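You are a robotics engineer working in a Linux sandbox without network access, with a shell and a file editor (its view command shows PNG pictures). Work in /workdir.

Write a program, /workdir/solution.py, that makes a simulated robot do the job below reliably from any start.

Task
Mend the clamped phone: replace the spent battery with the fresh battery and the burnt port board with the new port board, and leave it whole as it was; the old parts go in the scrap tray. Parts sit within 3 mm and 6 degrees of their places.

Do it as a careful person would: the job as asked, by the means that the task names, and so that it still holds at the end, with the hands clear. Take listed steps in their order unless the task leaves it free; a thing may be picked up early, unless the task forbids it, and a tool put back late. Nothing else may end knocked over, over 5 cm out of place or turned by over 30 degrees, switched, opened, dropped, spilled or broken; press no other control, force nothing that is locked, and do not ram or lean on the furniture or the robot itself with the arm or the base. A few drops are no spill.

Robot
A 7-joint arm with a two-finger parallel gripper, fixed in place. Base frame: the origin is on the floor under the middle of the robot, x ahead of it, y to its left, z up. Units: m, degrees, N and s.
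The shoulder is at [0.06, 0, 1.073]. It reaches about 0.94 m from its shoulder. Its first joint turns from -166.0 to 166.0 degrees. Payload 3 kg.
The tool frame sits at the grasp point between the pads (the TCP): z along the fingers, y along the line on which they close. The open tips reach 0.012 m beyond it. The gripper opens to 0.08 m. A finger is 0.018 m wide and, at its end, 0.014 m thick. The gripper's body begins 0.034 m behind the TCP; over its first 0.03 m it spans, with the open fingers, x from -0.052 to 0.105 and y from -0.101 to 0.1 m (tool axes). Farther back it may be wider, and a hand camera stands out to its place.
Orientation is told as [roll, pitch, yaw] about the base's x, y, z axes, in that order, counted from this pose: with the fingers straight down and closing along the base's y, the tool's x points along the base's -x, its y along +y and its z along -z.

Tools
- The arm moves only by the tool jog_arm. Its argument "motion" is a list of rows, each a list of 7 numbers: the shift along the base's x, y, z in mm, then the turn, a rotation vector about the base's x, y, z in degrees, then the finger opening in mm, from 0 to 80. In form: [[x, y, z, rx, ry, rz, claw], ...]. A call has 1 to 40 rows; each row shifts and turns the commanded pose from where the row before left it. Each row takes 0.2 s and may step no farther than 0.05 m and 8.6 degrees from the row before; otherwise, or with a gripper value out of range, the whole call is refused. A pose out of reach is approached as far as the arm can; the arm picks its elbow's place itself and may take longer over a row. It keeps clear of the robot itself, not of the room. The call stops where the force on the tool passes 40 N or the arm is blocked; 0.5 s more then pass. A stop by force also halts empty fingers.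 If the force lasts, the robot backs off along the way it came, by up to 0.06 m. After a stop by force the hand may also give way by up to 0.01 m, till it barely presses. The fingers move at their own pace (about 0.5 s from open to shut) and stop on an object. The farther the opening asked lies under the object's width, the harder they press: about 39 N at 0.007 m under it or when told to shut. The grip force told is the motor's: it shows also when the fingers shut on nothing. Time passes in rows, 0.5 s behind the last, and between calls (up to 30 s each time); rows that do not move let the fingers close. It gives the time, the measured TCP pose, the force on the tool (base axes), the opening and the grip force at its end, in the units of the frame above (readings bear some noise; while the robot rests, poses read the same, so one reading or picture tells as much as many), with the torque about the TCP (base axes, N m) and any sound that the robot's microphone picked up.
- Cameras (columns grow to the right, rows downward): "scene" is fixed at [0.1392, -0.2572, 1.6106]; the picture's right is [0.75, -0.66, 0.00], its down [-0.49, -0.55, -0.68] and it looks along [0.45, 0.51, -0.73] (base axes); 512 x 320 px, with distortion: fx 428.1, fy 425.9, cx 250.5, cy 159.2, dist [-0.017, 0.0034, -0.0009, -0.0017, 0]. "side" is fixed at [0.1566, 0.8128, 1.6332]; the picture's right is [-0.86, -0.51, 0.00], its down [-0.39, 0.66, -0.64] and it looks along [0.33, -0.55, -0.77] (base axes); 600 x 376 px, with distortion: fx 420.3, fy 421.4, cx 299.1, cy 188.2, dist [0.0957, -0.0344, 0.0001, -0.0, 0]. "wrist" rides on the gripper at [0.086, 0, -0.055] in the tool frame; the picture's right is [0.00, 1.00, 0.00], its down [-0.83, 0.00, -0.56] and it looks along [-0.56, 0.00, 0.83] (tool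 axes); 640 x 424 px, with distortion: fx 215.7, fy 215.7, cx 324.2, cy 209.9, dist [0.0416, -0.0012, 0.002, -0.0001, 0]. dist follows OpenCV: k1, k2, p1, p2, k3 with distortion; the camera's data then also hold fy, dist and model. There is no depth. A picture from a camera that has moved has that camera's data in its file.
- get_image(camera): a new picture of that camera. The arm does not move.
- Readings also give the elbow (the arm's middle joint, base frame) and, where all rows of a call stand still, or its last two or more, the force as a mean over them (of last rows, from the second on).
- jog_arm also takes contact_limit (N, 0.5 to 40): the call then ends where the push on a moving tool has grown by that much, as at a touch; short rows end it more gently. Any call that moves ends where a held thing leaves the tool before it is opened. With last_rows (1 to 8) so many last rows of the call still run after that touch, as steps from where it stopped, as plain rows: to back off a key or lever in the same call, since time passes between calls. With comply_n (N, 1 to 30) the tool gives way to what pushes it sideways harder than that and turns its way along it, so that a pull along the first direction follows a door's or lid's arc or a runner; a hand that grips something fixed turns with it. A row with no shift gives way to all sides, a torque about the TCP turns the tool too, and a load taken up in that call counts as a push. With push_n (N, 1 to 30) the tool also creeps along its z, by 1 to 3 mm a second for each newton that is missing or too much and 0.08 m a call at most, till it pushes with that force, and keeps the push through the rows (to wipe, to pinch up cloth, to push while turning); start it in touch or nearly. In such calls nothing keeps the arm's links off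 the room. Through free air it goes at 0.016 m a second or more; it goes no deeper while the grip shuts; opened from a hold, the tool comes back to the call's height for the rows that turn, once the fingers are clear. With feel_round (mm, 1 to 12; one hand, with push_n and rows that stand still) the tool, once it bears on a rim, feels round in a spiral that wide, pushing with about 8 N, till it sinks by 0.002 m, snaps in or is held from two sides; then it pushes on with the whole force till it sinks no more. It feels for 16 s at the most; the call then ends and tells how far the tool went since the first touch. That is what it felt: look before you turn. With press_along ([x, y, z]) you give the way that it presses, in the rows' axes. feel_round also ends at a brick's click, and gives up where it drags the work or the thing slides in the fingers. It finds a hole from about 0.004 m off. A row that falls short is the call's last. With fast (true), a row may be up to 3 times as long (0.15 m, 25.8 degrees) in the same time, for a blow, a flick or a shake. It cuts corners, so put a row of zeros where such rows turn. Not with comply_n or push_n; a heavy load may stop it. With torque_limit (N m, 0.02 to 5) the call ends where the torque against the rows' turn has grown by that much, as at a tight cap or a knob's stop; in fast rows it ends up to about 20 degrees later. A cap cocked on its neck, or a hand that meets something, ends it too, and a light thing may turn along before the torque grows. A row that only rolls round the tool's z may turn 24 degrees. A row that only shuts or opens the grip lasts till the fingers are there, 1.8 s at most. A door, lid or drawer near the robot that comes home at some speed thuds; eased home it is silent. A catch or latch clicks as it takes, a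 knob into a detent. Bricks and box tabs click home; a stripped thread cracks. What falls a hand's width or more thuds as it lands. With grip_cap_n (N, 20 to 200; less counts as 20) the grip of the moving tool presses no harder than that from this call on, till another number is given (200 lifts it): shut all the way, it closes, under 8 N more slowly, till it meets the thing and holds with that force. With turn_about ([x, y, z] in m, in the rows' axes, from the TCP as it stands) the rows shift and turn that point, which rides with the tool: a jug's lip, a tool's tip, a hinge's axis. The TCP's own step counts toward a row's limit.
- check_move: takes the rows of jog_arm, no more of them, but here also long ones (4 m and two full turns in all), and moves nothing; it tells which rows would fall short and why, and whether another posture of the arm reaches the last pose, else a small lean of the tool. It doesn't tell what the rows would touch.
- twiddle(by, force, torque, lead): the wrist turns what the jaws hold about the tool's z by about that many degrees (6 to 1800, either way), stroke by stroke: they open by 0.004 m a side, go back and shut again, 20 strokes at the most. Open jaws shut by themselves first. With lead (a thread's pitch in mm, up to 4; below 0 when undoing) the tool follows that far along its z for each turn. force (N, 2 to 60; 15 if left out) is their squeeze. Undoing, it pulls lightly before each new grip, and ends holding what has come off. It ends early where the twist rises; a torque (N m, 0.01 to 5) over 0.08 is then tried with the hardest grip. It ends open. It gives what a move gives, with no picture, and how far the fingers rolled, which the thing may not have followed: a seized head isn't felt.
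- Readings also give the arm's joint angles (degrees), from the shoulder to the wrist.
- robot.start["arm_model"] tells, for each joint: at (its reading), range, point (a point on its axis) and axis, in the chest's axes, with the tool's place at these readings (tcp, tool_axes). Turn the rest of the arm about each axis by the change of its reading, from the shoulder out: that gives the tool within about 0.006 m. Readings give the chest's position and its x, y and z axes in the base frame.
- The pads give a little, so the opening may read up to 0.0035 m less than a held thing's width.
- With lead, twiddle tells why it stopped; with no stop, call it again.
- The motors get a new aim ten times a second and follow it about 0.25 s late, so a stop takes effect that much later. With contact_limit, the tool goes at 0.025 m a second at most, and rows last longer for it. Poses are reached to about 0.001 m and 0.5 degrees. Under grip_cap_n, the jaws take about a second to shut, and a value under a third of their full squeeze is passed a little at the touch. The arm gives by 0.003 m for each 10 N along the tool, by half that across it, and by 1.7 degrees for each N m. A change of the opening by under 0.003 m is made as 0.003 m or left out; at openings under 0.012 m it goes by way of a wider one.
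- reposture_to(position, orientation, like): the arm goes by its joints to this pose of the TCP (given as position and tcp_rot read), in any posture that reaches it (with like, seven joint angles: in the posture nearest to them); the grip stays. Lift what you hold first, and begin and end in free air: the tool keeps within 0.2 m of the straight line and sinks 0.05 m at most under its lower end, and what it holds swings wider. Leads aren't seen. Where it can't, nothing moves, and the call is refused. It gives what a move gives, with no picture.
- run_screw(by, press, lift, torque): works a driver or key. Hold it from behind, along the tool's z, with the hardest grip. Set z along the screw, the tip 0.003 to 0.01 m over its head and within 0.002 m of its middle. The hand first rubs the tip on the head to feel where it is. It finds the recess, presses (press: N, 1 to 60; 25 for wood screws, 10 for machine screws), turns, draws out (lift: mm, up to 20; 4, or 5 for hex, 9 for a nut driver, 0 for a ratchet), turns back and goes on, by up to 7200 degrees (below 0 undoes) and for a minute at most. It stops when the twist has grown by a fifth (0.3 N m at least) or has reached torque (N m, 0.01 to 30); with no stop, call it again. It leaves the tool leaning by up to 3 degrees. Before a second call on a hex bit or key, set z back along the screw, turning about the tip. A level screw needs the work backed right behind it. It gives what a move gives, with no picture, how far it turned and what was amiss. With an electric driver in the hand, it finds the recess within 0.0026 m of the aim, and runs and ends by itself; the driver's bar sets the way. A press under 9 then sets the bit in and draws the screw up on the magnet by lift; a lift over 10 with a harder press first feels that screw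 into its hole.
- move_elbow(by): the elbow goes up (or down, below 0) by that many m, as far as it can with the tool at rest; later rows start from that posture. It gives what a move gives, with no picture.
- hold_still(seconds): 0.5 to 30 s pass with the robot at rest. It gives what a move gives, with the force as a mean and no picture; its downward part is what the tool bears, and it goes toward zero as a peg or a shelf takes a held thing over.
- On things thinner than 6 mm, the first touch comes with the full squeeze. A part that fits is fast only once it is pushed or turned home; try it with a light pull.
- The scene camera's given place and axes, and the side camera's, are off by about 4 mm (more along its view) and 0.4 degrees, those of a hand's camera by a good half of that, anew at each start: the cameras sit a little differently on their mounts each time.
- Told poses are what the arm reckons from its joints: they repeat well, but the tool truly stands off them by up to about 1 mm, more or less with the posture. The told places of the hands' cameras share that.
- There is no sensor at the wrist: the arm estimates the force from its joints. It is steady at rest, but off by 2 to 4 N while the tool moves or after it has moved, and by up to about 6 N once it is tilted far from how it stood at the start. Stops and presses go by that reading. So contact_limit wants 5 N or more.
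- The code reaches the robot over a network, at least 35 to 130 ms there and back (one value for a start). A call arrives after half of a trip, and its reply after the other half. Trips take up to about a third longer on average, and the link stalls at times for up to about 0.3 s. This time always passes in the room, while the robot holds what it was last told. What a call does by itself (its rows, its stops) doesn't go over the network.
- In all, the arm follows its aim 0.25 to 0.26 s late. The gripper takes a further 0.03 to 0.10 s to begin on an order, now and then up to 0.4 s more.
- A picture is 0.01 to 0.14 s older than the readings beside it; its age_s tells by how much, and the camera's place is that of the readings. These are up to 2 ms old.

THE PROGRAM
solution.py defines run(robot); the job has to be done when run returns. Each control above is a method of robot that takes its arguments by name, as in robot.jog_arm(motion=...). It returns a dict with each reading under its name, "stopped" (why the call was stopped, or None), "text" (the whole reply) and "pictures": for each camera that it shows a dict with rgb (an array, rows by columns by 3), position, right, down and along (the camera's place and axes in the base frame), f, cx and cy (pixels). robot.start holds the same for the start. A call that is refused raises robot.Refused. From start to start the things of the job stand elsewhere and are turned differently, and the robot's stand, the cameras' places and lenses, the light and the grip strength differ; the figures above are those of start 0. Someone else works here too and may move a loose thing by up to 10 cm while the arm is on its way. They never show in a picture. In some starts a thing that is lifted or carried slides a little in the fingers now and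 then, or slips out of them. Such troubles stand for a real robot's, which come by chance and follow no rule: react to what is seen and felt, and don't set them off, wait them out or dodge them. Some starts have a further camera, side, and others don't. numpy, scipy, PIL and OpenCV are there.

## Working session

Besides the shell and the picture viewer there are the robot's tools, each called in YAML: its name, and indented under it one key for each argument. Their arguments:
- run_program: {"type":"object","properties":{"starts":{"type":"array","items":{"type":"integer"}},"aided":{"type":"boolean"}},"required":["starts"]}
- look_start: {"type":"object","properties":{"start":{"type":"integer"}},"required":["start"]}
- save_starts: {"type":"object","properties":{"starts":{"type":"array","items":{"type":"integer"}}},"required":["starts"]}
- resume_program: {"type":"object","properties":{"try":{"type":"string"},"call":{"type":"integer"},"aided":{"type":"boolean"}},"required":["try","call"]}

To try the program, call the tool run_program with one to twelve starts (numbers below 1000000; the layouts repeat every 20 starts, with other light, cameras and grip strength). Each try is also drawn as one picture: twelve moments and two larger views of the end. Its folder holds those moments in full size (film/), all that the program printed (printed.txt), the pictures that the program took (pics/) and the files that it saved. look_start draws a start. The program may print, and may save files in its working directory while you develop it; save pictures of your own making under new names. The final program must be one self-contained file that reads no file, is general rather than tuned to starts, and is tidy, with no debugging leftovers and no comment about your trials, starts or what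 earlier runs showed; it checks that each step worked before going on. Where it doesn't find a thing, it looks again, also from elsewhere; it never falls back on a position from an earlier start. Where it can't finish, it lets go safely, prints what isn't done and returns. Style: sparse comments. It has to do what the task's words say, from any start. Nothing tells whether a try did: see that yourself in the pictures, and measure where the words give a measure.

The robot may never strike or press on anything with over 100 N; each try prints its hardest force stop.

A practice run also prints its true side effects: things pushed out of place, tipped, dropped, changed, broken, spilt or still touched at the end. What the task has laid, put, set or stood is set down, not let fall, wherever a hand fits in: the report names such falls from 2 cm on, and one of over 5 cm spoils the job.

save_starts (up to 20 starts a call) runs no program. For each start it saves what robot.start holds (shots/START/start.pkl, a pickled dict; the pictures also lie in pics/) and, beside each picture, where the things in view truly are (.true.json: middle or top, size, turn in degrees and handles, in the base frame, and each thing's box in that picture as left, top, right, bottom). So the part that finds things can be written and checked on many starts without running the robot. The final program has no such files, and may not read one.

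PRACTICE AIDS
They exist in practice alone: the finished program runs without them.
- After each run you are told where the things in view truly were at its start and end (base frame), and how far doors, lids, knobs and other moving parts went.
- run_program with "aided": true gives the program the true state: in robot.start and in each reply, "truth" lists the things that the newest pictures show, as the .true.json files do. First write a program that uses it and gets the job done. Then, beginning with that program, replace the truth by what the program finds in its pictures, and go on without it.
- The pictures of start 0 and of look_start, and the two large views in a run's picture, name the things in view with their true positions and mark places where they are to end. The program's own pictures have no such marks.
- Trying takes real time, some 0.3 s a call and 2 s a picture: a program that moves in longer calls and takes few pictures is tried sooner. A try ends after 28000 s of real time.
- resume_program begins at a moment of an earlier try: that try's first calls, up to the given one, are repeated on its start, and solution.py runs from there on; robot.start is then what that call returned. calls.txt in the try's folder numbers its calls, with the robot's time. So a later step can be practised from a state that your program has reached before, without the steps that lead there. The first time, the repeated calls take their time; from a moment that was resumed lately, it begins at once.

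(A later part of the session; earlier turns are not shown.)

```bash
cd /workdir && cat src/4_job.py
```

```text
# ---------------------------------------------------------------- the job

TRIES = 8
CARRY = 43  # a carried part's underside, over the mat
CLEAR = 84  # the empty hand's TCP, over the mat
SURE = 0.5  # the share of a thing's edges that must be found
PARKING = {COVER: (0, -295), SPEAKER: (-55, -205), SHIELD: (45, -205), FLEX: (0, -135)}
IN_TRAY = {OLD_BATTERY: pose_of(-14, 11, 4), OLD_PORT: pose_of(-34, -38, 4, rz=-90)}
TAKEN_OUT = (COVER, SPEAKER, SHIELD, FLEX, OLD_BATTERY, OLD_PORT)
PUT_IN = (NEW_PORT, NEW_BATTERY, FLEX, SHIELD, SPEAKER, COVER)
STANCES = sorted(((lean, flip) for lean in range(-30, 13, 2) for flip in (0, 180)),
                 key=lambda stance: abs(stance[0]) + stance[1] / 14)


def recognise(thing, view, guess, radius, turn, cell, spread, heights=(0,)):
    """The pose near the guess that best explains the view, or None."""
    best, found = 0.0, None
    for height in heights:
        for score, pose in search(thing.model, view, shifted(guess, [0, 0, height]), radius, turn, cell):
            pose, agreement, _ = fit(thing.model, [view], pose, spread)
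            merit = agreement + score - abs(heading(inverse(guess) @ pose)) / 2000
            if agreement > SURE and merit > best and thing.shows_marks(view, pose):
                best, found = merit, pose
    return found


def purple_spots(view):
    """Rough places of the purple patches in a view, were each the back cover; largest first."""
    mask = view.channel("purple") > 0.25 * view.rgb[..., 1] + 8
    mask = cv2.morphologyEx(mask.astype(np.uint8), cv2.MORPH_CLOSE, np.ones((3, 3)))
    _, _, stats, middles = cv2.connectedComponentsWithStats(mask)
    spots = []
    for k in 1 + np.argsort(-stats[1:, cv2.CC_STAT_AREA])[:2]:
        ray = view.pose[:3, :3] @ np.r_[(middles[k] - view.centre) / view.focal, 1]
        area = stats[k, cv2.CC_STAT_AREA]
        if area > 40 and ray[2] < -0.1:
            spots.append(view.pose[:3, 3] + ray * view.focal[0] * np.sqrt(9500 * -ray[2] / area))
    return spots


class Job:
    def __init__(self, robot):
        self.robot, self.arm = robot, Arm(robot)
        self.clamp = None
        self.last = {}  # where each thing was last seen
        self.seats = {}
        self.misses = Counter()  # failed grips in a row, for each part

    def height(self, over_mat):
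        return self.clamp[2, 3] + over_mat

    def view(self):
        """A wrist picture; near the clamp, the camera's place is corrected by the clamp itself."""
        view = self.arm.view()
        if self.seats and np.linalg.norm((view.tool - self.clamp)[:2, 3]) < 130:
            seen, agreement, _ = fit(CLAMP_EDGES, [view], self.clamp, (0.7, 0.7, 0.7, 0.04, 0.04, 0.1),
                                     (3, 2, 2))
            if agreement > 0.3:
                view.pose = self.clamp @ inverse(seen) @ view.pose
        return view

    def look(self, frame, x, z, y=0, **turn):
        """A view from the TCP at x, y and z in the frame, with the hand turned about its origin."""
        goal = frame @ pose_of(**turn) @ pose_of(x, y, z) @ FINGERS_DOWN
        floor = goal[2, 3] if self.clamp is None else self.height(CLEAR)
        self.arm.travel(nearest_in_reach(at_height(goal, max(goal[2, 3], floor))), floor, 80)
        return self.view()

    def find_phone(self):
        high = max(self.arm.pose[2, 3], 1020.0)
        pictures = self.robot.start["pictures"]
        hints = [spot for name in ("scene", "side", "wrist") if name in pictures
                 for spot in purple_spots(View(pictures[name]))]
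        hints += [apply(pose_of(rz=bearing), [600, 0, high - 250]) for bearing in (0, 45, -45, 90, -90)]
        for hint in hints:
            if not 300 < np.hypot(*hint[:2]) < 1050:
                continue
            frame = pose_of(*hint[:2] * min(1, 750 / np.hypot(*hint[:2])), high,
                            rz=np.degrees(np.arctan2(hint[1], hint[0])))
            view = self.look(frame, -50, 0)
            for spot in purple_spots(view):
                sight = (spot - view.pose[:3, 3]) / (spot[2] - view.pose[2, 3])
                poses = [recognise(PHONE, view, pose_of(*(spot + sight * dz - [0, 0, 35])), 45, 180, 3.5,
                                   (8, 8, 20, 0.5, 0.5, 5)) for dz in range(-60, 61, 20)]
                fits = [fit(PHONE.model, [view], p, (8, 8, 20, 0.5, 0.5, 5)) for p in poses if p is not None]
                if fits and max(f[1] for f in fits) > 0.65:
                    return levelled(max(fits, key=lambda f: f[1])[0])
        raise Stuck("the clamped phone wasn't found")

    def calibrate(self):
        """Fit the clamp's pose and the wrist camera's true place to views from all round."""
        self.clamp = self.find_phone()
        near = recognise(PHONE, self.look(self.clamp, 15, 125), self.clamp, 25, 8, 2,
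                         (8, 8, 15, 0.5, 0.5, 5), heights=(-12, 0, 12))
        if near is None:
            raise Mishap("the phone isn't where it seemed to be")
        self.clamp = levelled(near)
        views = [self.look(self.clamp, x, z, y=y, rx=roll, rz=turn) for x, y, z, roll, turn in (
            (-20, 70, 100, 0, 0), (20, 0, 115, -25, 0), (20, 0, 115, 25, 0), (20, -70, 100, 0, 0),
            (30, 0, 100, 0, -45), (30, 0, 100, 0, 45), (40, 50, 100, 0, 90), (40, 0, 110, 0, 135))]
        clamp, agreement, mount = fit(PHONE.model, views, self.clamp, (5, 5, 5, 0.05, 0.05, 2),
                                      (8, 8, 6, 4, 3, 2, 2), np.eye(4))
        if agreement < 0.6:
            raise Mishap("the views of the phone don't agree")
        self.clamp, self.arm.mount = levelled(clamp), mount
        self.seats = {part: self.clamp @ pose_of(*part.seat) for part in TAKEN_OUT + PUT_IN}
        self.last = {part: self.seats[part] for part in TAKEN_OUT}

    def inspect(self, thing, guess):
        """The thing's exact pose from three close views, or None if it isn't at the guess."""
        grip = thing.grips[0]
        frame = levelled(guess) @ pose_of(grip.x, grip.y, 0, rz=grip.turn)
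        spread = (3, 3, 0.5, 0.2, 0.2, 5) if thing is TRAY else (3, 3, 5, 3, 3, 5)
        views = [self.look(frame, 30, grip.z + 50)]
        pose = recognise(thing, views[0], guess, 22, 20, 1 + max(thing.size) / 160, spread)
        if pose is None:
            return None
        views += [self.look(frame, -5, grip.z + 25, rz=turn) for turn in (-22, 22)]
        pose, agreement, _ = fit(thing.model, views, pose, spread, (6, 5, 3, 2, 2))
        if agreement < SURE:
            return None
        level, level_agreement, _ = fit(thing.model, views, levelled(pose), (3, 3, 5, 0.03, 0.03, 5))
        rise = np.ptp(apply(pose, thing.corners())[:, 2])
        return level if rise < 0.7 or (rise < 2.5 and level_agreement > agreement - 0.15) else pose

    def locate(self, thing):
        """Look where the thing was last seen, then round that place, then along the bench."""
        guess = self.last.get(thing)
        pose = None if guess is None else self.inspect(thing, guess)
        places = [self.clamp @ pose_of(x, y) for x in (-20, -90, 60) for y in (190, 350, 0, -170, -330)]
        if guess is not None:
            places.sort(key=lambda place: np.linalg.norm((place - guess)[:2, 3]))
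            places.insert(0, pose_of(*guess[:2, 3], self.height(0), rz=heading(self.clamp)))
        for place in places:
            if pose is not None:
                break
            view = self.look(place, -20, 135)
            if guess is not None:
                place = pose_of(*place[:3, 3], rz=heading(guess))
            rough = recognise(thing, view, place, 135, 45 if thing is TRAY else 180,
                              1.1 + max(thing.size) / 120, (5, 5, 8, 3, 3, 5), thing.levels)
            if rough is not None:
                pose = self.inspect(thing, at_height(rough, self.height(0)) if thing is TRAY else rough)
        if pose is None:
            raise Stuck(f"the {thing.name} wasn't found")
        self.last[thing] = pose
        return pose

    def free_spot(self, part):
        """A pose on bare mat and in easy reach, as near as can be to the part's parking place."""
        wanted = np.array(PARKING.get(part, (-150, 110)))
        view = self.look(self.clamp @ pose_of(min(wanted[0], 0), wanted[1]), 0, 160)
        x, y = np.meshgrid(np.arange(-250, 200, 2.0), np.arange(-200, 200, 2.0) + wanted[1])
        points = apply(self.clamp, np.stack([x, y, 0 * x], -1))
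        bare = (view.sample("blueness", view.project(points)) > 0.2) & view.sees(points)
        bare = cv2.medianBlur(bare.astype(np.uint8), 3)
        margin = (22, 8) if part.grips[0].turn == 0 else (14, 20)
        room = np.ones((int(part.size[1] / 2 + margin[0]) | 1, int(part.size[0] / 2 + margin[1]) | 1))
        free = cv2.erode(bare, room, borderValue=0) > 0
        free &= np.linalg.norm((points - SHOULDER)[..., :2], axis=-1) + part.grips[0].x < 780
        if not free.any():
            raise Mishap(f"there is no room for the {part.name}")
        best = np.argmin(np.where(free, np.hypot(x - wanted[0], y - wanted[1]), np.inf))
        return self.clamp @ pose_of(x.flat[best], y.flat[best])

    def in_hand(self, part, held):
        """Measure the held part's pose; held is where it should be in the tool's frame."""
        view, guess = self.view(), self.arm.pose @ held
        tilts = (0.3, 2) if abs(held[1, 1]) > 0.7 else (2, 0.3)
        pose, agreement, _ = fit(part.model, [view], guess, (2, 2, 2, *tilts, 3 if part is COVER else 0.5))
        if agreement < 0.8:
            pose = recognise(part, view, guess, 9, 6, 0.8, (3, 3, 3, 3, 3, 3))
        if pose is None:
            raise Mishap(f"the {part.name} doesn't show between the fingers")
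        return inverse(self.arm.pose) @ pose

    def hand_fits(self, hand):
        """Whether the arm reaches the pose and the gripper's body stays over the mat and clamp."""
        body = apply(inverse(self.clamp) @ hand,
                     [(x, y, -34) for x in (-52, 0, 105) for y in (-101, -50, 0, 50, 101) if x < 99 or abs(y) < 99])
        over_clamp = np.all(np.abs(body[:, :2]) < (95, 75), axis=1)
        return in_reach(hand) and np.all(body[:, 2] > np.where(over_clamp, 36, 10))

    def choose_grip(self, part, pose, goal):
        """The plainest grip that serves at the pose and at the goal; after misses, another one."""
        first = max(self.misses[part] - 1, 0) % len(part.grips)
        for grip in part.grips[first:] + part.grips[:first]:
            for stance in STANCES:
                hand = grip.hand(*stance)
                if self.hand_fits(pose @ hand) and self.hand_fits(goal @ hand):
                    return grip, pose @ hand
        raise Stuck(f"the {part.name} can't be reached")

    def pick(self, part, pose, goal):
        """Take the part and lift it; returns its pose in the tool's frame."""
        arm = self.arm
        grip, hand = self.choose_grip(part, pose, goal)
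        depth = part.size[2] + TIP - grip.z
        self.misses[part] += 1
        arm.travel(hand @ pose_of(z=-depth - 3), self.height(CLEAR), grip.opening)
        again, agreement, _ = fit(part.model, [self.view()], pose, (2, 2, 0.5, 0.2, 0.2, 1))
        if agreement < 0.8 * SURE or np.linalg.norm((again - pose)[:3, 3]) > 2:
            raise Mishap(f"the {part.name} has moved")
        if not arm.straddle(hand, depth):
            raise Mishap(f"the fingers don't get round the {part.name}")
        held = inverse(arm.pose) @ fit(part.model, [self.view()], pose, (2, 2, 2, 0.05, 0.05, 0.5))[0]
        self.opening = grip.opening
        arm.shut(part.squeeze)
        if not -4.5 < arm.width - grip.width < 2:
            raise Mishap(f"the {part.name} isn't well between the fingers")
        arm.holding = True
        if not arm.pull():
            raise Mishap(f"the {part.name} won't come up")
        held = self.in_hand(part, held)
        self.misses[part] = 0
        return held

    def carry(self, part, held, goal):
        """Bring the part level over the goal; returns its pose in the tool's frame."""
        hand = at_height(goal, self.height(CARRY)) @ inverse(held)
        try:
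            self.arm.travel(hand, hand[2, 3])
        finally:
            self.last[part] = at_height(levelled(self.arm.pose @ held), self.height(10))
        return self.in_hand(part, held)

    def lay(self, part, held, goal):
        hand = goal @ inverse(held)
        self.last[part] = goal
        if self.arm.feel(shifted(hand, [0, 0, 3])):
            self.arm.feel(shifted(hand, [0, 0, -4]), pace=1)
        self.release()

    def release(self):
        self.arm.open(max(self.opening, self.arm.width + 4))
        self.arm.lift(12, pace=4)

    def park(self, part):
        goal = self.free_spot(part)
        held = self.pick(part, self.locate(part), goal)
        self.lay(part, self.carry(part, held, goal), goal)

    def parked(self, part):
        pose = inverse(self.clamp) @ self.locate(part)
        return pose[2, 3] < 5 and tilt(pose) < 4 and abs(pose[1, 3]) > 90

    def scrap(self, part):
        tray = self.locate(TRAY)
        held = self.pick(part, self.locate(part), tray @ IN_TRAY[part])
        held = self.carry(part, held, tray @ IN_TRAY[part])
        view = self.view()
        if fit(TRAY.model, [view], tray, (1, 1, 0.3, 0.1, 0.1, 0.5))[1] < 0.3:
            seen = recognise(TRAY, view, tray, 130, 45, 3, (5, 5, 0.5, 0.1, 0.1, 5))
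            if seen is not None and in_reach(seen @ IN_TRAY[part] @ inverse(held)):
                tray = self.last[TRAY] = seen
                held = self.carry(part, held, tray @ IN_TRAY[part])
        self.lay(part, held, tray @ IN_TRAY[part])

    def scrapped(self, part):
        corners = apply(self.locate(part), part.corners() * (0.85, 1, 1))
        corners = apply(inverse(self.locate(TRAY)), corners)
        return np.all(np.abs(corners[:, :2]) < np.array(TRAY.size[:2]) / 2 + 2) and corners[:, 2].max() < 14

    def insert(self, part, force):
        """Bring the part to its seat and push it home; tells whether it snapped in."""
        arm, seat = self.arm, self.seats[part]
        pose = self.locate(part)
        if not np.allclose(self.choose_grip(part, pose, seat)[1], pose @ part.grips[0].hand()):
            self.park(part)
            return False
        held = self.carry(part, self.pick(part, pose, seat), seat)
        self.last[part] = seat
        for over in (7, 3):
            if not arm.feel(shifted(seat, [0, 0, over]) @ inverse(held), pace=2):
                arm.lift(2)
            held = self.in_hand(part, held)
        arm.go(at_height(seat @ inverse(held), arm.aim[2, 3]))
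        arm.push(4 if part is FLEX else force, lambda: self.steer(part, held))
        self.release()
        return arm.snapped

    def steer(self, part, held):
        """Slide the lightly pressed part till it lies right over its seat."""
        arm, seat = self.arm, self.seats[part]
        for _ in range(4):
            pose = arm.pose @ self.in_hand(part, held)
            if self.offset(part, pose)[0] < 0.55 or arm.snapped:
                break
            arm.jog(difference(arm.pose, seat @ inverse(pose) @ arm.pose) * (0.8, 0.8, 0, 0, 0, 0.8))

    def press(self, part, pose, force):
        """Press the part home with the shut fingertips."""
        arm = self.arm
        arm.shut()
        tips = levelled(pose) @ pose_of(*part.press, part.size[2] + TIP, rz=part.grips[0].turn)
        arm.travel(shifted(tips, [0, 0, 3]) @ FINGERS_DOWN, self.height(CLEAR))
        arm.push(force, lambda: self.steer(part, inverse(tips @ FINGERS_DOWN) @ pose))
        arm.lift(12)

    def secure(self, part, force, snapped):
        """Tells whether the part is home, after pressing it if it only lies on its seat."""
        pose = self.locate(part)
        beside, over = self.offset(part, pose)
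        if beside < 2.5 and over < 3 and not (snapped and over < 0.7):
            self.press(part, pose, force)
            beside, over = self.offset(part, self.locate(part))
        return beside < 1.5 and over < 0.7

    def offset(self, part, pose):
        """How far the pose lies beside the part's seat and over it, at its worst corner."""
        errors = apply(inverse(self.seats[part]) @ pose, part.corners()) - part.corners()
        return np.abs(errors[:, :2]).max(), errors[:, 2].max()

    def attempt(self, step, *arguments):
        try:
            outcome = step(*arguments)
            return outcome is None or bool(outcome)
        except Mishap as mishap:
            print(f"{mishap}; trying again")
            self.let_go()
            return False

    def let_go(self):
        """Set down whatever is held, open the fingers and lift the hand."""
        arm = self.arm
        try:
            if arm.holding:
                arm.feel(at_height(arm.aim, self.height(TIP - 2)), pace=2)
        except Mishap as mishap:
            print(mishap)
        arm.open(max(arm.claw, arm.width + 5))
        if self.clamp is not None and arm.pose[2, 3] < self.height(CLEAR):
            arm.lift(self.height(CLEAR) - arm.aim[2, 3])

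    def take_out(self, part):
        move, done = (self.park, self.parked) if part in PARKING else (self.scrap, self.scrapped)
        for _ in range(TRIES):
            self.attempt(move, part)
            if self.attempt(done, part):
                return
        raise Stuck(f"the {part.name} couldn't be taken out and put aside")

    def put_in(self, part):
        for k in range(TRIES):
            force = min(26 + 4 * k, 37)
            if self.attempt(self.secure, part, force, self.attempt(self.insert, part, force)):
                return
        raise Stuck(f"the {part.name} couldn't be pushed home")

    def survey(self):
        if not any(self.attempt(self.calibrate) for _ in range(3)):
            raise Stuck("the phone couldn't be measured")
        for thing in (NEW_PORT, NEW_BATTERY, TRAY):
            self.attempt(lambda: self.locate(thing) is not None)


def run(robot):
    job = Job(robot)
    steps = [("find the things", job.survey, ())]
    steps += [(f"take out the {part.name}", job.take_out, (part,)) for part in TAKEN_OUT]
    steps += [(f"put in the {part.name}", job.put_in, (part,)) for part in PUT_IN]
    for k, (_, step, arguments) in enumerate(steps):
        try:
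            step(*arguments)
        except (Stuck, robot.Refused) as reason:
            print(f"Stopped: {reason}. Not done: {'; '.join(s[0] for s in steps[k:])}.")
            break
    else:
        print("The phone is mended.")
    job.let_go()
    job.arm.lift(80)
```

```bash
cd /workdir && cat src/9_debug.py mk.sh sm.sh ed.py dv.py locs.py; ls runs | tail -20
```

```text
import pickle as _pk, time as _time
np.set_printoptions(suppress=True, linewidth=200, precision=2)
_S = dict(job=None, n=0, t=0, log=open('log.txt', 'w'))
def _L(*a):
    print(f"{_S['t']:.0f}", *a, file=_S['log'], flush=True)
def _p(T):
    if T is None: return None
    j = _S['job']
    if j.clamp is not None: T = inverse(j.clamp) @ T
    return difference(np.eye(4), T).round(2)
def _tcp(): return _p(_S['job'].arm.pose @ FINGERS_DOWN)
def _wrap(cls, name, show):
    f = getattr(cls, name)
    def g(self, *a, **k):
        r = f(self, *a, **k); show(self, r, *a, **k); return r
    setattr(cls, name, g)
_jog = Arm.read
def _read(self, reply):
    _jog(self, reply); _S['t'] = reply['time_s']; self.heard = ' '.join(l for l in reply['text'].split('\n') if l.startswith('heard'))
    if _S['job'] and (self.heard or reply['stopped'] or _S.get('v')):
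        _L('      jog', _tcp(), 'F', self.force, 'w', round(self.width, 1), self.heard, str(reply['stopped'] or '')[:70])
Arm.read = _read
_view = Arm.view
def _v(self):
    v = _view(self); _S['n'] += 1; v.n = _S['n']
    cv2.imwrite(f"v{v.n:03d}.png", v.raw[:, :, ::-1])
    _pk.dump(dict(told=v.told, pose=v.pose, tool=v.tool, opening=v.opening, focal=v.focal, centre=v.centre, dist=v.dist, clamp=_S['job'].clamp), open(f"v{v.n:03d}.pkl", 'wb'))
    return v
Arm.view = _v
_vi = View.__init__
def _vinit(self, picture, *a, **k):
    _vi(self, picture, *a, **k); self.raw = picture['rgb']; self.n = 0
View.__init__ = _vinit
_fit = fit
def fit(model, views, pose, *a, **k):
    r = _fit(model, views, pose, *a, **k)
    _L('         fit', len(model), [v.n for v in views], _p(r[0]), round(r[1], 2))
    return r
_push = Arm.push
def _pu(self, limit, *a):
    _S['v'] = 1; _L('   push from', _tcp()); z = self.pose[2, 3]; f0 = self.force[2]; fs = []
    rd = self.read
    def read(reply): rd(reply); fs.append(self.force[2] - f0)
    self.read = read
    try: r = _push(self, limit, *a)
    finally: _S['v'] = 0; del self.read
    _L('   PUSH', self.snapped, 'peak', round(max(fs), 1), 'sank', round(z - self.pose[2, 3], 1)); return r
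Arm.push = _pu
_wrap(Arm, 'straddle', lambda s, r, g, d: _L('   straddle', r, _tcp(), 'depth', round(d - (inverse(s.pose) @ g)[2, 3], 1)))
_wrap(Arm, 'shut', lambda s, r, *a: _L('   shut', _tcp(), round(s.width, 1)))
_wrap(Job, 'calibrate', lambda s, r: _L('CAL', difference(np.eye(4), s.clamp), difference(np.eye(4), s.arm.mount)))
_wrap(Job, 'locate', lambda s, r, t: _L('  LOC', t.name, _p(r)))
_wrap(Job, 'free_spot', lambda s, r, t: _L('  SPOT', t.name, _p(r)))
_wrap(Job, 'in_hand', lambda s, r, t, h: _L('   HAND', t.name, _p(s.arm.pose @ r), 'change', difference(np.eye(4), inverse(h) @ r)))
_wrap(Job, 'offset', lambda s, r, t, p: _L('  OFF', t.name, np.array(r)))
_wrap(Job, 'pick', lambda s, r, t, *a: _L('  PICKED', t.name))
_wrap(Job, 'take_out', lambda s, r, t: _L('OUT', t.name))
_wrap(Job, 'put_in', lambda s, r, t: _L('IN', t.name))
_ji = Job.__init__
def _jinit(self, robot):
    _ji(self, robot); _S['job'] = self
Job.__init__ = _jinit
_mi = Mishap.__init__
def _minit(self, m): _mi(self, m); _L('MISHAP', m, _tcp())
Mishap.__init__ = _minit

_jv = Job.view
def _jview(self):
    v = _jv(self); d = _pk.load(open(f"v{v.n:03d}.pkl", 'rb')); d['pose'] = v.pose; _pk.dump(d, open(f"v{v.n:03d}.pkl", 'wb'))
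    return v
Job.view = _jview
_wrap(Job, 'choose_grip', lambda s, r, t, p, g: np.allclose(r[1], p @ t.grips[0].hand()) or _L('  GRIP', t.name, r[0], difference(np.eye(4), inverse(p) @ r[1] @ FINGERS_DOWN)))
#!/bin/sh
cd /workdir; cat src/[1-4]_*.py > final.py
if [ "$1" = final ]; then cp final.py solution.py; else cat final.py src/9_debug.py > solution.py; fi
python -m py_compile solution.py
#!/bin/sh
# sm.sh run-number : short digest of each try
for d in /workdir/runs/$(printf %03d $1)_start${2:-*}; do
  echo "== $(basename $d) views $(ls $d/v*.pkl 2>/dev/null | wc -l) end $(tail -1 $d/log.txt | cut -d' ' -f1)s"
  grep 'MISHAP\|limit at 40' $d/log.txt | cut -c1-150 | sed 's/  */ /g' | head -${N:-14}
  grep 'PUSH' $d/log.txt | awk '{printf "%s/%s ", substr($3,1,1), $5}'; echo
done
def sub(f,a,b):
    f='/workdir/src/'+f; s=open(f).read(); assert s.count(a)==1,(f,s.count(a),a); open(f,'w').write(s.replace(a,b))
import pickle,glob,sys,os
exec(open('/workdir/final.py').read())
from scipy.optimize import least_squares
np.set_printoptions(suppress=True,linewidth=200,precision=2)
def rd(r):
    r=str(r); n,_,s=r.partition(":"); return glob.glob(f"/workdir/runs/{int(n):03d}_start{s or chr(42)}")[0]
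def V(r,n):
    d=pickle.load(open(f'{rd(r)}/v{n:03d}.pkl','rb')); raw=cv2.imread(f'{rd(r)}/v{n:03d}.png')[:,:,::-1]
    v=View(dict(rgb=raw,f=1,cx=0,cy=0,right=[1,0,0],down=[0,1,0],along=[0,0,1],position=[0,0,0]))
    v.__dict__.update(d); v.raw=raw; v.n=n; v.r=r; return v
def P6(v,a):
    T=moved(np.eye(4),np.array(a,float)); return v.clamp@T
def rel(v,T): return difference(np.eye(4),inverse(v.clamp)@T)
def draw(v,items,s=4,half=(70,70),centre=None):
    c=v.project(items[0][1][:3,3]) if centre is None else np.array(centre,float)
    A=np.array([[s,0,s*(half[0]-c[0])],[0,s,s*(half[1]-c[1])]])
    im=cv2.warpAffine(v.raw[:,:,::-1].copy(),A,(int(2*s*half[0]),int(2*s*half[1])),flags=cv2.INTER_CUBIC)
    for m,P in items:
        at,px,n,w=v.match(m,P,2); q=v.project(apply(P,at)); e=np.sum((q-px)*n,1)
        for a,ww,ee in zip(q,w,e): cv2.circle(im,tuple(int(x) for x in np.rint(a*s+A[:,2])),1 if s<3 else 2,(0,255,0) if ww>0.5 and abs(ee)<0.9 else (0,0,255),-1)
    cv2.putText(im,f'{v.r}:{v.n}',(3,14),0,0.5,(0,255,255),1)
    return im
def mont(ims,cols,f='a'):
    ims=list(ims)
    while len(ims)%cols: ims.append(ims[0]*0)
    cv2.imwrite(f'/workdir/tmp/{f}.png',np.vstack([np.hstack(ims[i:i+cols]) for i in range(0,len(ims),cols)]))
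from mf2 import *
import re
def locs(run,name):
    out=[]
    for d in sorted(glob.glob(f'/workdir/runs/{run:03d}_start*')):
        r=f"{run}:{d.split('start')[-1]}"; L=open(d+'/log.txt').read().split('\n')
        for i,l in enumerate(L):
            if f'LOC {name} [' in l:
                ns=eval(re.search(r'\[[\d, ]+\]',L[i-1]).group(0)); p=[float(x) for x in l.split('[')[1].strip('] ').split()]
                out.append((r,ns,p,float(L[i-2].split()[-1]),float(L[i-1].split()[-1])))
    return out
013_start0
014_start0
015_start0
016_start0
017_start0
018_start0
019_start0
020_start0
021_start1
021_start15
021_start6
022_start1
022_start3
022_start6
023_start2
023_start4
023_start5
023_start7
023_start8
023_start9
```

```bash
cd /workdir && ls runs/023_start9 | grep -v '^v[0-9]' ; ls runs/023_start9/film; grep -v ' fit ' runs/023_start9/log.txt | grep -v 'jog' | head -150
```

```text
calls.txt
film
film.png
log.txt
pics
printed.txt
solution.py
00_0s.png
01_38s.png
02_77s.png
03_112s.png
04_158s.png
05_223s.png
06_341s.png
07_470s.png
08_610s.png
09_713s.png
10_834s.png
11_941s.png
22 CAL [645.49  99.74 740.97   0.     0.    -0.21] [ 1.92  0.31 -0.27 -0.04 -0.16  0.35]
34   LOC new port board [-102.01  180.78   12.36   -0.     -0.     -2.17]
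44   LOC fresh battery [-23.57 178.68  12.11  -0.     0.    -2.13]
52   LOC scrap tray [-21.33 351.87  -0.68   0.    -0.01   0.01]
56   SPOT back cover [  -0. -295.    0.    0.    0.    0.]
63   LOC back cover [ 0.01 -0.03 27.95  0.01 -0.03  0.03]
70    straddle True [-4.39  0.34 49.23  0.    0.    0.21] depth 18.4
72    shut [-4.49  0.14 49.13  0.    0.    0.21] 37.6
73    HAND back cover [ 0.1   0.07 36.56  0.17 -0.18  0.03] change [ 0.07  0.42  0.08  0.25 -0.2   0.04]
73   PICKED back cover
77    HAND back cover [  -0.76 -295.71   42.41    0.05   -0.18    0.04] change [-0.29 -0.28  0.25 -0.12  0.1   0.01]
90   LOC back cover [  -0.51 -294.95   -0.46    0.01   -0.02   -0.02]
90 OUT back cover
91   SPOT loudspeaker [ -56. -205.    0.    0.    0.    0.]
97   LOC loudspeaker [-68.1   -0.08  26.86  -0.     0.    -0.11]
103    straddle True [-68.09  -0.29  41.93   0.2    0.1    0.11] depth 3.6
105    shut [-68.09  -0.29  41.93   0.2    0.1    0.11] 55.0
107    HAND loudspeaker [-66.82  -0.1   34.67  -0.07  -0.57  -0.13] change [ 0.99 -0.25 -0.89 -0.07 -0.57  0.01]
107   PICKED loudspeaker
109    HAND loudspeaker [ -55.84 -205.97   43.76    0.01   -0.12   -0.29] change [-0.57 -0.64  0.4  -0.02  0.05 -0.06]
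122   LOC loudspeaker [ -56.16 -204.1    -0.17    0.      0.     -0.01]
122 OUT loudspeaker
124   SPOT shield [  44. -205.    0.    0.    0.    0.]
130   LOC shield [54.87 -0.01 29.09 -0.   -0.    0.02]
136    straddle True [54.61  0.66 42.53 -0.    0.2   0.01] depth 3.1
137    shut [54.71  0.36 42.53 -0.    0.1   0.01] 55.0
139    HAND shield [54.74 -0.24 36.35  0.12  0.02  0.11] change [ 0.19  0.09 -0.23  0.12  0.12  0.09]
139   PICKED shield
142    HAND shield [  43.48 -204.66   42.76    0.14   -0.03    0.16] change [-0.32  0.23  0.11  0.02 -0.05 -0.05]
154   LOC shield [  43.21 -204.89   -0.1    -0.      0.      0.04]
154 OUT shield
156   SPOT flex [  -0. -135.    0.    0.    0.    0.]
162   LOC flex [-11.78 -12.08  28.96   0.    -0.    -0.01]
174    straddle False [ 41.16 -12.49  46.13   0.     0.    -0.19] depth -1.8
174 MISHAP the fingers don't get round the flex [ 41.16 -12.49  46.13   0.     0.    -0.19]
181   LOC flex [-11.81 -12.08  28.96  -0.    -0.    -0.02]
182   SPOT flex [  -0. -135.    0.    0.    0.    0.]
188   LOC flex [-11.79 -12.09  28.95   0.    -0.    -0.02]
200    straddle False [ 41.56 -12.79  46.13  -0.1    0.    -0.09] depth -1.8
200 MISHAP the fingers don't get round the flex [ 41.56 -12.79  46.13  -0.1    0.    -0.09]
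207   LOC flex [-11.8  -12.09  28.87   0.    -0.01  -0.16]
209   SPOT flex [  -0. -135.    0.    0.    0.    0.]
214   LOC flex [-11.79 -12.1   28.88  -0.    -0.    -0.14]
214   GRIP flex Grip(x=-54, y=0, z=12.6, turn=0, width=14, opening=18, slack=0) [-54.    0.   12.6   0.    0.    0. ]
226    straddle False [-65.85 -11.98  46.03  -0.1   -0.1    0.01] depth -1.8
226 MISHAP the fingers don't get round the flex [-65.85 -11.98  46.03  -0.1   -0.1    0.01]
233   LOC flex [-11.8  -12.09  28.88   0.    -0.    -0.12]
235   SPOT flex [  -0. -135.    0.    0.    0.    0.]
240   LOC flex [-11.8  -12.1   28.85   0.    -0.    -0.15]
252    straddle False [ 41.06 -12.59  46.03  -0.    -0.1   -0.09] depth -1.8
252 MISHAP the fingers don't get round the flex [ 41.06 -12.59  46.03  -0.    -0.1   -0.09]
259   LOC flex [-11.81 -12.1   28.87   0.    -0.    -0.13]
260   SPOT flex [  -0. -135.    0.    0.    0.    0.]
266   LOC flex [-11.79 -12.11  28.87   0.    -0.01  -0.13]
266   GRIP flex Grip(x=-54, y=0, z=12.6, turn=0, width=14, opening=18, slack=0) [-54.    0.   12.6   0.   -0.    0. ]
277    straddle False [-65.55 -12.08  46.03  -0.1   -0.     0.11] depth -1.8
277 MISHAP the fingers don't get round the flex [-65.55 -12.08  46.03  -0.1   -0.     0.11]
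284   LOC flex [-11.8  -12.09  28.86   0.    -0.    -0.13]
286   SPOT flex [  -0. -135.    0.    0.    0.    0.]
292   LOC flex [-11.81 -12.1   28.88  -0.    -0.    -0.17]
298    straddle True [ 41.36 -12.49  43.93   0.2   -0.    -0.09] depth 0.4
299    shut [ 41.65 -11.78  43.83   0.1   -0.2    0.01] 13.0
301    HAND flex [-12.02 -12.21  36.42  -0.2    0.73  -0.04] change [-0.25 -0.42  0.91  0.    0.93  0.05]
301   PICKED flex
303    HAND flex [  -0.8  -134.58   43.95    0.      0.      0.15] change [-1.29 -0.48  1.37 -0.    0.27 -0.01]
316   LOC flex [   1.53 -134.27   -0.37   -0.      0.      0.12]
316 OUT flex
324   LOC scrap tray [-21.43 352.23  -0.44   0.01  -0.     0.02]
330   LOC spent battery [-11.09  -0.08  26.95   0.    -0.01  -0.01]
337    straddle True [-11.19  -0.48  41.43   0.     0.1   -0.19] depth 2.3
339    shut [-11.09   0.02  41.53   0.1   -0.    -0.09] 54.9
340    HAND spent battery [-10.92  -0.42  33.95   0.14  -0.09  -0.04] change [-0.01 -0.57 -0.11  0.03  0.03 -0.08]
340   PICKED spent battery
343 MISHAP the part slipped out of the fingers [-26.78 239.36  57.33  -0.4    0.2   -0.29]
354   LOC spent battery [-24.16 191.88  17.14  -0.     0.    -1.85]
359   LOC scrap tray [-21.31 352.06  -0.59  -0.    -0.01  -0.01]
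364   LOC scrap tray [-21.42 352.06  -0.45   0.01  -0.01  -0.01]
370   LOC spent battery [-23.83 191.97  16.86   0.    -0.01  -1.93]
376    straddle True [-24.   191.87  31.43  -0.2    0.1   -1.79] depth 2.2
377    shut [-23.9  191.77  31.43  -0.2    0.1   -1.79] 54.9
379    HAND spent battery [-23.79 191.95  26.25  -0.12  -0.09  -1.88] change [ 0.2   0.07  0.15 -0.11 -0.18 -0.01]
379   PICKED spent battery
382    HAND spent battery [-35.4  363.23  42.98   0.21  -0.33  -0.25] change [-0.4   0.43  0.03 -0.07 -0.14 -0.17]
395   LOC spent battery [-35.35 363.28   4.13   0.     0.01  -0.06]
400   LOC scrap tray [-21.46 352.16  -0.6    0.    -0.01   0.  ]
400 OUT spent battery
405   LOC scrap tray [-21.07 352.04  -0.66  -0.    -0.    -0.02]
412   LOC burnt port board [-69.13  -0.07  26.73   0.     0.     0.06]
418    straddle True [-68.78  22.71  41.73   0.     0.    89.91] depth 2.0
419    shut [-69.18  22.8   41.73   0.08   0.08  90.01] 12.2
421    HAND burnt port board [-68.86  -0.88  35.96  -0.77  -0.38  -0.62] change [ 0.57 -0.13 -0.14 -0.77 -0.38 -0.83]
421   PICKED burnt port board
425    HAND burnt port board [-55.42 314.77  42.62  -0.29   0.04 -89.81] change [-0.66 -0.36 -0.25 -0.14  0.02 -0.08]
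438   LOC burnt port board [-54.58 314.67   3.62   0.    -0.   -89.7 ]
443   LOC scrap tray [-21.26 352.38  -0.32   0.    -0.     0.02]
443 OUT burnt port board
450   LOC new port board [-101.87  180.9    11.84    0.     -0.     -2.06]
456    straddle True [-101.05  203.89   25.13   -0.15    0.16   87.81] depth 3.7
458    shut [-101.15  203.89   25.03   -0.15    0.16   87.91] 12.2
459    HAND new port board [-101.92  179.75   20.98    0.19    0.02   -2.69] change [ 0.23  0.56  0.19  0.19  0.03 -0.5 ]
459   PICKED new port board
462    HAND new port board [-69.69   0.73  41.96  -0.12  -0.15  -0.28] change [ 0.24 -0.39 -0.07 -0.21  0.02 -0.09]
464    HAND new port board [-69.82   0.89  33.92   0.11  -0.25  -0.45] change [-0.25  0.16 -0.03  0.23  0.   -0.17]
465    HAND new port board [-68.89  -0.11  29.94  -0.47  -0.14  -0.  ] change [ 0.25  0.12 -0.03 -0.48  0.01 -0.05]
466    push from [-69.28  22.7   43.03  -0.08  -0.24  90.81]
469    HAND new port board [-68.94   0.07  28.24  -0.26  -0.22  -0.01] change [ 0.13 -0.03 -0.2  -0.29  0.02 -0.01]
469   OFF new port board [0.08 1.37]
474    PUSH False peak 28.0 sank 1.4
483   LOC new port board [-69.16  -0.59  27.98   0.    -0.     0.47]
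483   OFF new port board [0.64 0.98]
485    shut [-67.16  17.71  83.83   0.07   0.1  111.81] 0.0
488    push from [-66.63  11.61  48.13   0.16   0.16  90.81]
491    HAND new port board [-68.92  -0.65  28.23  -2.18   0.08   0.56] change [ 0.07 -0.32 -1.   -2.18 -0.   -0.25]
491   OFF new port board [0.73 2.08]
492    HAND new port board [-68.97  -0.59  28.33  -2.03   0.11  -0.  ] change [ 0.03 -0.32 -0.98 -2.13  0.01 -0.32]
492   OFF new port board [0.61 2.12]
492    HAND new port board [-68.91  -0.61  28.36  -2.1    0.11  -0.04] change [ 0.09 -0.34 -0.95 -2.2   0.01 -0.35]
492   OFF new port board [0.63 2.18]
493    HAND new port board [-68.92  -0.55  28.31  -2.03   0.1   -0.01] change [ 0.08 -0.28 -1.   -2.13  0.01 -0.32]
493   OFF new port board [0.56 2.1 ]
497    PUSH True peak 7.8 sank 2.6
503   LOC new port board [-69.19  -0.21  26.82   0.    -0.    -0.08]
503   OFF new port board [ 0.22 -0.18]
503 IN new port board
512   LOC fresh battery [-23.54 178.8   11.84  -0.    -0.    -2.32]
518    straddle True [-23.45 179.08  24.93   0.1   -0.1   -2.19] depth 3.7
520    shut [-23.36 179.18  25.13   0.1   -0.1   -2.19] 54.9
521    HAND fresh battery [-23.15 179.25  21.16   0.17  -0.22  -2.13] change [-0.09  0.24 -0.18  0.17 -0.21  0.12]
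521   PICKED fresh battery
524    HAND fresh battery [-9.92  0.51 42.97  0.01 -0.21 -0.05] change [ 0.17 -0.14  0.01  0.04  0.01 -0.02]
526    HAND fresh battery [-10.86   0.38  33.95  -0.02  -0.21  -0.13] change [-0.04 -0.02 -0.02 -0.04  0.   -0.09]
527    HAND fresh battery [-10.94   0.33  29.85  -0.05  -0.21  -0.13] change [ 0.12  0.05 -0.11 -0.03 -0.    0.01]
528    push from [-11.09   0.42  43.63  -0.1   -0.1   -0.09]
531    HAND fresh battery [-10.77   0.23  28.     0.03  -0.2   -0.13] change [ 0.08 -0.02  0.15 -0.02  0.01 -0.01]
531   OFF fresh battery [0.35 1.2 ]
538    PUSH False peak 26.0 sank 2.2
546   LOC fresh battery [-11.08   0.38  28.    -0.    -0.01  -0.28]
546   OFF fresh battery [0.63 1.  ]
548    shut [-15.19  -1.1   84.23   0.12  -0.08  22.11] 0.0
551    push from [-10.89   0.92  47.53   0.2   -0.1    0.01]
554    HAND fresh battery [-10.44   0.17  27.33   0.27   0.13  -0.22] change [ 0.22 -0.62 -2.4   0.07  0.24 -0.24]
554   OFF fresh battery [0.66 0.58]
555    HAND fresh battery [-10.73   0.07  27.33   0.27   0.04  -0.24] change [ 0.1  -0.62 -2.39  0.07  0.25 -0.26]
555   OFF fresh battery [0.39 0.51]
559    PUSH True peak 15.3 sank 1.7
565   LOC fresh battery [-11.01   0.2   26.84  -0.    -0.01  -0.3 ]
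565   OFF fresh battery [ 0.47 -0.15]
565 IN fresh battery
571   LOC flex [   1.4  -134.32   -0.35    0.      0.      0.13]
578    straddle True [  54.11 -134.84   13.43    0.2     0.      0.21] depth 1.6
```

View /workdir/start0/pics/000_scene.png

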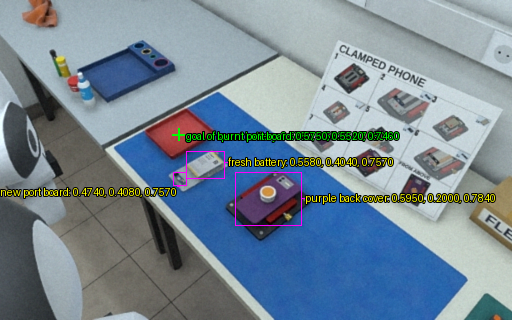

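```bash
cd /workdir && grep -v ' fit ' runs/023_start9/log.txt | awk '$1>=565' | head -120 | cut -c1-170
```

```text
565   LOC fresh battery [-11.01   0.2   26.84  -0.    -0.01  -0.3 ]
565   OFF fresh battery [ 0.47 -0.15]
565 IN fresh battery
571   LOC flex [   1.4  -134.32   -0.35    0.      0.      0.13]
578    straddle True [  54.11 -134.84   13.43    0.2     0.      0.21] depth 1.6
579    shut [  54.11 -134.74   13.43    0.1    -0.1     0.21] 13.0
581    HAND flex [  -1.17 -134.11    9.61   -0.1     0.66   -0.55] change [ 0.12 -0.51  0.27 -0.    0.75 -0.67]
581   PICKED flex
583    HAND flex [-11.53 -11.33  40.96  -0.19  -1.38  -0.13] change [ 0.69  0.64 -2.07  0.01 -1.54  0.12]
585    HAND flex [-10.88 -12.57  35.99   0.09   0.92  -0.16] change [ 1.37 -0.62  0.    0.    0.89 -0.13]
586    HAND flex [-12.56 -11.26  32.07   0.01   0.13  -0.17] change [ 0.02  0.04 -0.19  0.    0.11 -0.  ]
587    push from [ 39.85 -10.89  45.83   0.2    0.     0.51]
588       jog [ 40.15 -11.39  44.43   0.2    0.     0.61] F [0.3 0.3 0.5] w 13.0  
588       jog [ 40.25 -11.39  43.93   0.2    0.     0.61] F [0.5 0.1 2.2] w 13.0  
589       jog [ 40.25 -11.29  43.73   0.3    0.     0.61] F [0.1 0.2 3.3] w 13.0  
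590       jog [ 40.25 -11.29  43.63   0.3    0.     0.61] F [-0.9  0.   5.5] w 13.0  
591       jog [ 39.55 -11.59  43.83   0.2   -0.1    0.51] F [1.8 0.6 1.3] w 13.0  
591    PUSH False peak 5.3 sank 2.0
592       jog [ 39.15 -10.19  44.03   0.2    0.     0.81] F [-1.3  2.8  0.9] w 17.3 heard: pop 
599   LOC flex [-11.83 -16.66  29.95   0.    -0.     5.62]
599   OFF flex [10.43  0.95]
604   LOC flex [-11.85 -16.68  29.98   0.    -0.01   5.62]
610       jog [ 40.65 -12.09  45.93  -0.01   0.3    5.71] F [ 0.5 -0.7  2. ] w 17.0  stopped in row 5: the force on the tool changed by as much as was aske
612       jog [ 40.85 -12.19  46.03  -0.01   0.3    5.71] F [ 1.  -0.9  2.1] w 17.0  stopped in row 5: the force on the tool changed by as much as was aske
615       jog [ 41.15 -11.69  45.93  -0.01   0.3    5.71] F [ 1.4 -1.2  2.4] w 17.0  stopped in row 5: the force on the tool changed by as much as was aske
615    straddle False [ 39.95 -11.89  47.13  -0.01   0.3    5.71] depth -1.7
615 MISHAP the fingers don't get round the flex [ 39.95 -11.89  47.13  -0.01   0.3    5.71]
623   LOC flex [-12.08 -16.67  29.96   0.    -0.     5.34]
623   OFF flex [10.14  0.97]
628   LOC flex [-12.1  -16.67  29.93   0.    -0.     5.35]
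634       jog [ 40.85 -11.99  46.03  -0.1   -0.     5.21] F [ 0.4 -0.2  2.4] w 17.0  stopped in row 6: the force on the tool changed by as much as was aske
636       jog [ 40.76 -12.79  46.23  -0.1   -0.     5.21] F [ 0.3 -0.1  2.6] w 17.1  stopped in row 5: the force on the tool changed by as much as was aske
638       jog [ 40.75 -11.59  46.03  -0.1   -0.     5.21] F [ 0.9 -0.5  2.4] w 17.1  stopped in row 4: the force on the tool changed by as much as was aske
639    straddle False [ 40.06 -12.89  47.13  -0.2   -0.01   5.21] depth -1.8
639 MISHAP the fingers don't get round the flex [ 40.06 -12.89  47.13  -0.2   -0.01   5.21]
646   LOC flex [-12.71 -16.52  30.01   0.    -0.     3.57]
646   OFF flex [8.18 1.01]
652   LOC flex [-12.71 -16.52  30.     0.    -0.01   3.56]
652   GRIP flex Grip(x=-54, y=0, z=12.6, turn=0, width=14, opening=18, slack=0) [-54.    0.   12.6  -0.   -0.   -0. ]
653   SPOT flex [  -0. -135.    0.    0.    0.    0.]
659   LOC flex [-12.71 -16.52  29.97   0.    -0.     3.58]
659   GRIP flex Grip(x=-54, y=0, z=12.6, turn=0, width=14, opening=18, slack=0) [-54.    0.   12.6  -0.   -0.    0. ]
665    straddle True [-67.22 -19.89  44.13  -0.01   0.2    3.51] depth 1.2
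666    shut [-66.62 -19.59  44.23   0.4    0.01   3.71] 13.1
668    HAND flex [-12.27 -16.97  37.49   0.33  -0.82   3.1 ] change [ 0.04 -1.02  0.22 -0.   -0.72 -0.71]
668   PICKED flex
670    HAND flex [  -1.3  -135.18   44.19    0.03   -1.18    0.03] change [-0.56 -0.37  2.15 -0.16 -1.45  0.04]
674       jog [ -54.19 -134.34   14.43    0.19    2.3     0.71] F [0.2 0.8 1.2] w 13.0  stopped in row 4: the force on the tool changed by as much as was aske
683   LOC flex [  -0.01 -134.19   -0.06    0.      0.     -0.1 ]
683   OFF flex [122.29 -29.06]
688   LOC flex [   0.08 -134.32   -0.13   -0.      0.     -0.  ]
695    straddle True [  53.21 -134.94   13.43    0.1    -0.1    -0.29] depth 1.8
696    shut [  53.21 -135.34   13.43    0.     -0.1     0.01] 13.0
698    HAND flex [  -2.23 -134.55    9.52   -0.09    0.55   -0.57] change [ 0.07  0.41  0.38  0.02  0.54 -0.78]
698   PICKED flex
701    HAND flex [-11.32 -13.16  40.71  -0.08  -1.3   -0.19] change [ 1.26 -0.39 -1.63  0.   -1.35 -0.02]
702    HAND flex [-10.86 -12.26  35.73  -0.29   0.66  -0.13] change [ 0.26 -0.15 -0.4   0.    0.66 -0.04]
703    HAND flex [-11.39 -11.45  31.82  -0.18   0.21  -0.11] change [ 0.46 -0.01  0.06  0.    0.05  0.03]
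704    push from [ 40.85 -11.29  45.33  -0.1    0.1    0.51]
705       jog [ 40.95 -11.19  44.53  -0.1    0.2    0.51] F [1.1 0.1 2.4] w 13.0  
706       jog [ 40.95 -11.19  44.23  -0.     0.2    0.51] F [1.2 0.2 3.7] w 13.0  
706       jog [ 41.15 -11.29  44.03   0.1    0.2    0.51] F [0.9 0.2 5.4] w 13.0  
706    HAND flex [-11.77 -11.68  31.14   0.02   1.28  -0.03] change [ 0.32 -0.08  0.41 -0.    1.07  0.07]
706   OFF flex [0.35 3.45]
707       jog [ 41.35 -11.29  43.83   0.1    0.2    0.51] F [-0.4  0.   7.9] w 13.0  
708       jog [ 41.35 -11.29  44.13  -0.1    0.2    0.51] F [1.5 0.3 2.9] w 13.0  
708    PUSH False peak 6.3 sank 1.2
717   LOC flex [-11.74 -12.38  30.16  -0.    -0.     0.92]
717   OFF flex [1.32 1.16]
718    shut [ 36.06 -14.11  83.83  -0.1   -0.02  22.21] 0.0
722    push from [ 39.95 -10.99  48.73   0.     0.     0.71]
723       jog [ 39.75 -11.09  47.63   0.     0.     0.71] F [1.1 1.6 0.9] w 0.0  
724       jog [ 39.65 -11.09  46.93   0.     0.     0.71] F [1.3 1.9 1.5] w 0.0  
724       jog [ 39.75 -11.09  46.63   0.     0.     0.71] F [0.8 2.2 3.3] w 0.0  
725       jog [ 39.85 -11.09  46.63   0.     0.     0.71] F [-0.2  1.9  5.8] w 0.0  
725    HAND flex [-11.65 -12.37  30.09  -0.     1.12   0.87] change [ 0.49 -0.64 -1.13  0.    1.12  0.16]
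725   OFF flex [1.26 2.23]
726       jog [ 39.55 -11.59  46.63   0.1    0.     0.21] F [1.2 3.  4.7] w 0.0  
726    HAND flex [-11.95 -12.54  30.15   0.1    1.12   0.5 ] change [ 0.49 -0.79 -1.08  0.    1.12  0.29]
726   OFF flex [1.06 2.3 ]
727       jog [ 39.65 -11.59  46.53  -0.     0.1    0.21] F [0.4 2.3 5.1] w 0.0  
727    HAND flex [-11.8  -12.52  30.12   0.     1.2    0.48] change [ 0.57 -0.74 -1.1   0.    1.1   0.27]
727   OFF flex [1.02 2.34]
728       jog [ 39.65 -11.69  46.73   0.1   -0.    -0.29] F [1.8 2.4 4.6] w 0.0  
728    HAND flex [-11.84 -12.34  30.03   0.1    1.35   0.18] change [ 0.52 -0.94 -1.29 -0.    1.35  0.47]
728   OFF flex [0.53 2.42]
729       jog [ 39.65 -11.69  46.63   0.1   -0.    -0.29] F [1.8 2.5 6.3] w 0.0  
730       jog [ 39.65 -11.69  46.53   0.1   -0.    -0.29] F [ 0.   2.2 10.3] w 0.0  
730       jog [ 39.65 -11.69  46.53   0.1   -0.    -0.29] F [-1.   2.1 12.5] w 0.0  
731       jog [ 39.75 -11.69  46.43   0.     0.    -0.29] F [-2.3  0.2 16.2] w 0.0  
732       jog [ 39.65 -11.69  46.43  -0.    -0.1   -0.29] F [-0.4  0.5 17.6] w 0.0  
733       jog [ 39.65 -11.69  46.33  -0.    -0.2   -0.29] F [-2.1  0.2 21.3] w 0.0  
734       jog [ 39.65 -11.69  46.33  -0.    -0.2   -0.29] F [-3.3  0.1 23.9] w 0.0  
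734       jog [ 39.65 -11.69  46.33  -0.    -0.2   -0.39] F [-4.7 -0.1 27.4] w 0.0  
735       jog [ 39.65 -11.59  46.33   0.1   -0.3   -0.39] F [-3.   0.4 28.9] w 0.0  
736       jog [ 39.65 -11.59  46.23   0.1   -0.3   -0.39] F [-4.5  0.  32.7] w 0.0  
737       jog [ 39.75 -11.59  46.23   0.1   -0.3   -0.39] F [-5.7 -0.1 34.9] w 0.0  
737       jog [ 39.75 -11.59  46.23   0.1   -0.3   -0.39] F [-7.5 -0.4 39.2] w 0.0  
738       jog [ 39.55 -11.49  46.83   0.1   -0.2   -0.29] F [1.2 2.5 1.5] w 0.0  
738    PUSH False peak 38.3 sank 1.9
745   LOC flex [-12.18 -12.14  30.14   0.    -0.     0.15]
745   OFF flex [0.29 1.14]
750   LOC flex [-12.18 -12.14  30.13   0.    -0.     0.14]
756       jog [ 40.15 -11.49  46.03   0.    -0.1    0.21] F [0.1 0.8 2.3] w 17.0  stopped in row 6: the force on the tool changed by as much as was aske
759       jog [ 40.56 -12.69  44.03   0.    -0.1    0.21] F [0.3 0.9 2.8] w 17.0  stopped in row 5: the force on the tool changed by as much as was aske
759    straddle True [ 40.56 -12.69  44.03   0.    -0.1    0.21] depth 1.5
760    shut [ 40.66 -12.69  44.13   0.1   -0.1    0.21] 13.0
762    HAND flex [-12.06 -12.13  39.64   0.1    2.29  -0.98] change [ 0.67  0.03  0.71  0.01  2.28 -1.19]
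762   PICKED flex
764    HAND flex [-12.09 -11.29  43.57   0.02  -0.    -0.06] change [ 0.21  0.18  0.25 -0.01  0.01  0.02]
765    HAND flex [-12.12 -11.17  35.8    0.01   0.2   -0.09] change [ 0.2  -0.27  0.04 -0.01  0.1  -0.03]
766    HAND flex [-11.98 -11.45  32.06   0.01   0.25  -0.03] change [ 0.04 -0.19 -0.13 -0.01  0.05  0.06]
767    push from [ 39.85 -10.69  47.03   0.02  -2.3    1.11]
768       jog [ 39.95 -11.09  46.03   0.02  -2.3    1.11] F [ 1.8 -0.8  1.4] w 13.0  
769       jog [ 39.85 -10.89  45.23   0.02  -2.3    1.11] F [ 2.  -0.3  1.8] w 13.0  
770       jog [ 39.95 -10.99  44.73   0.02  -2.3    1.11] F [ 1.6 -0.2  2.8] w 13.0  
770       jog [ 40.25 -10.99  44.13   0.12  -2.3    1.11] F [ 1.  -0.2  4.9] w 13.0  
771       jog [ 39.95 -11.09  44.03   0.12  -2.4    1.01] F [2.6 0.  5.2] w 13.0  
772       jog [ 40.25 -10.99  44.03   0.22  -2.3    1.12] F [ 0.2 -0.2  7.8] w 13.0  
773       jog [ 40.15 -10.89  44.33   0.02  -2.3    1.11] F [ 1.5 -0.2  2.8] w 13.0  
```

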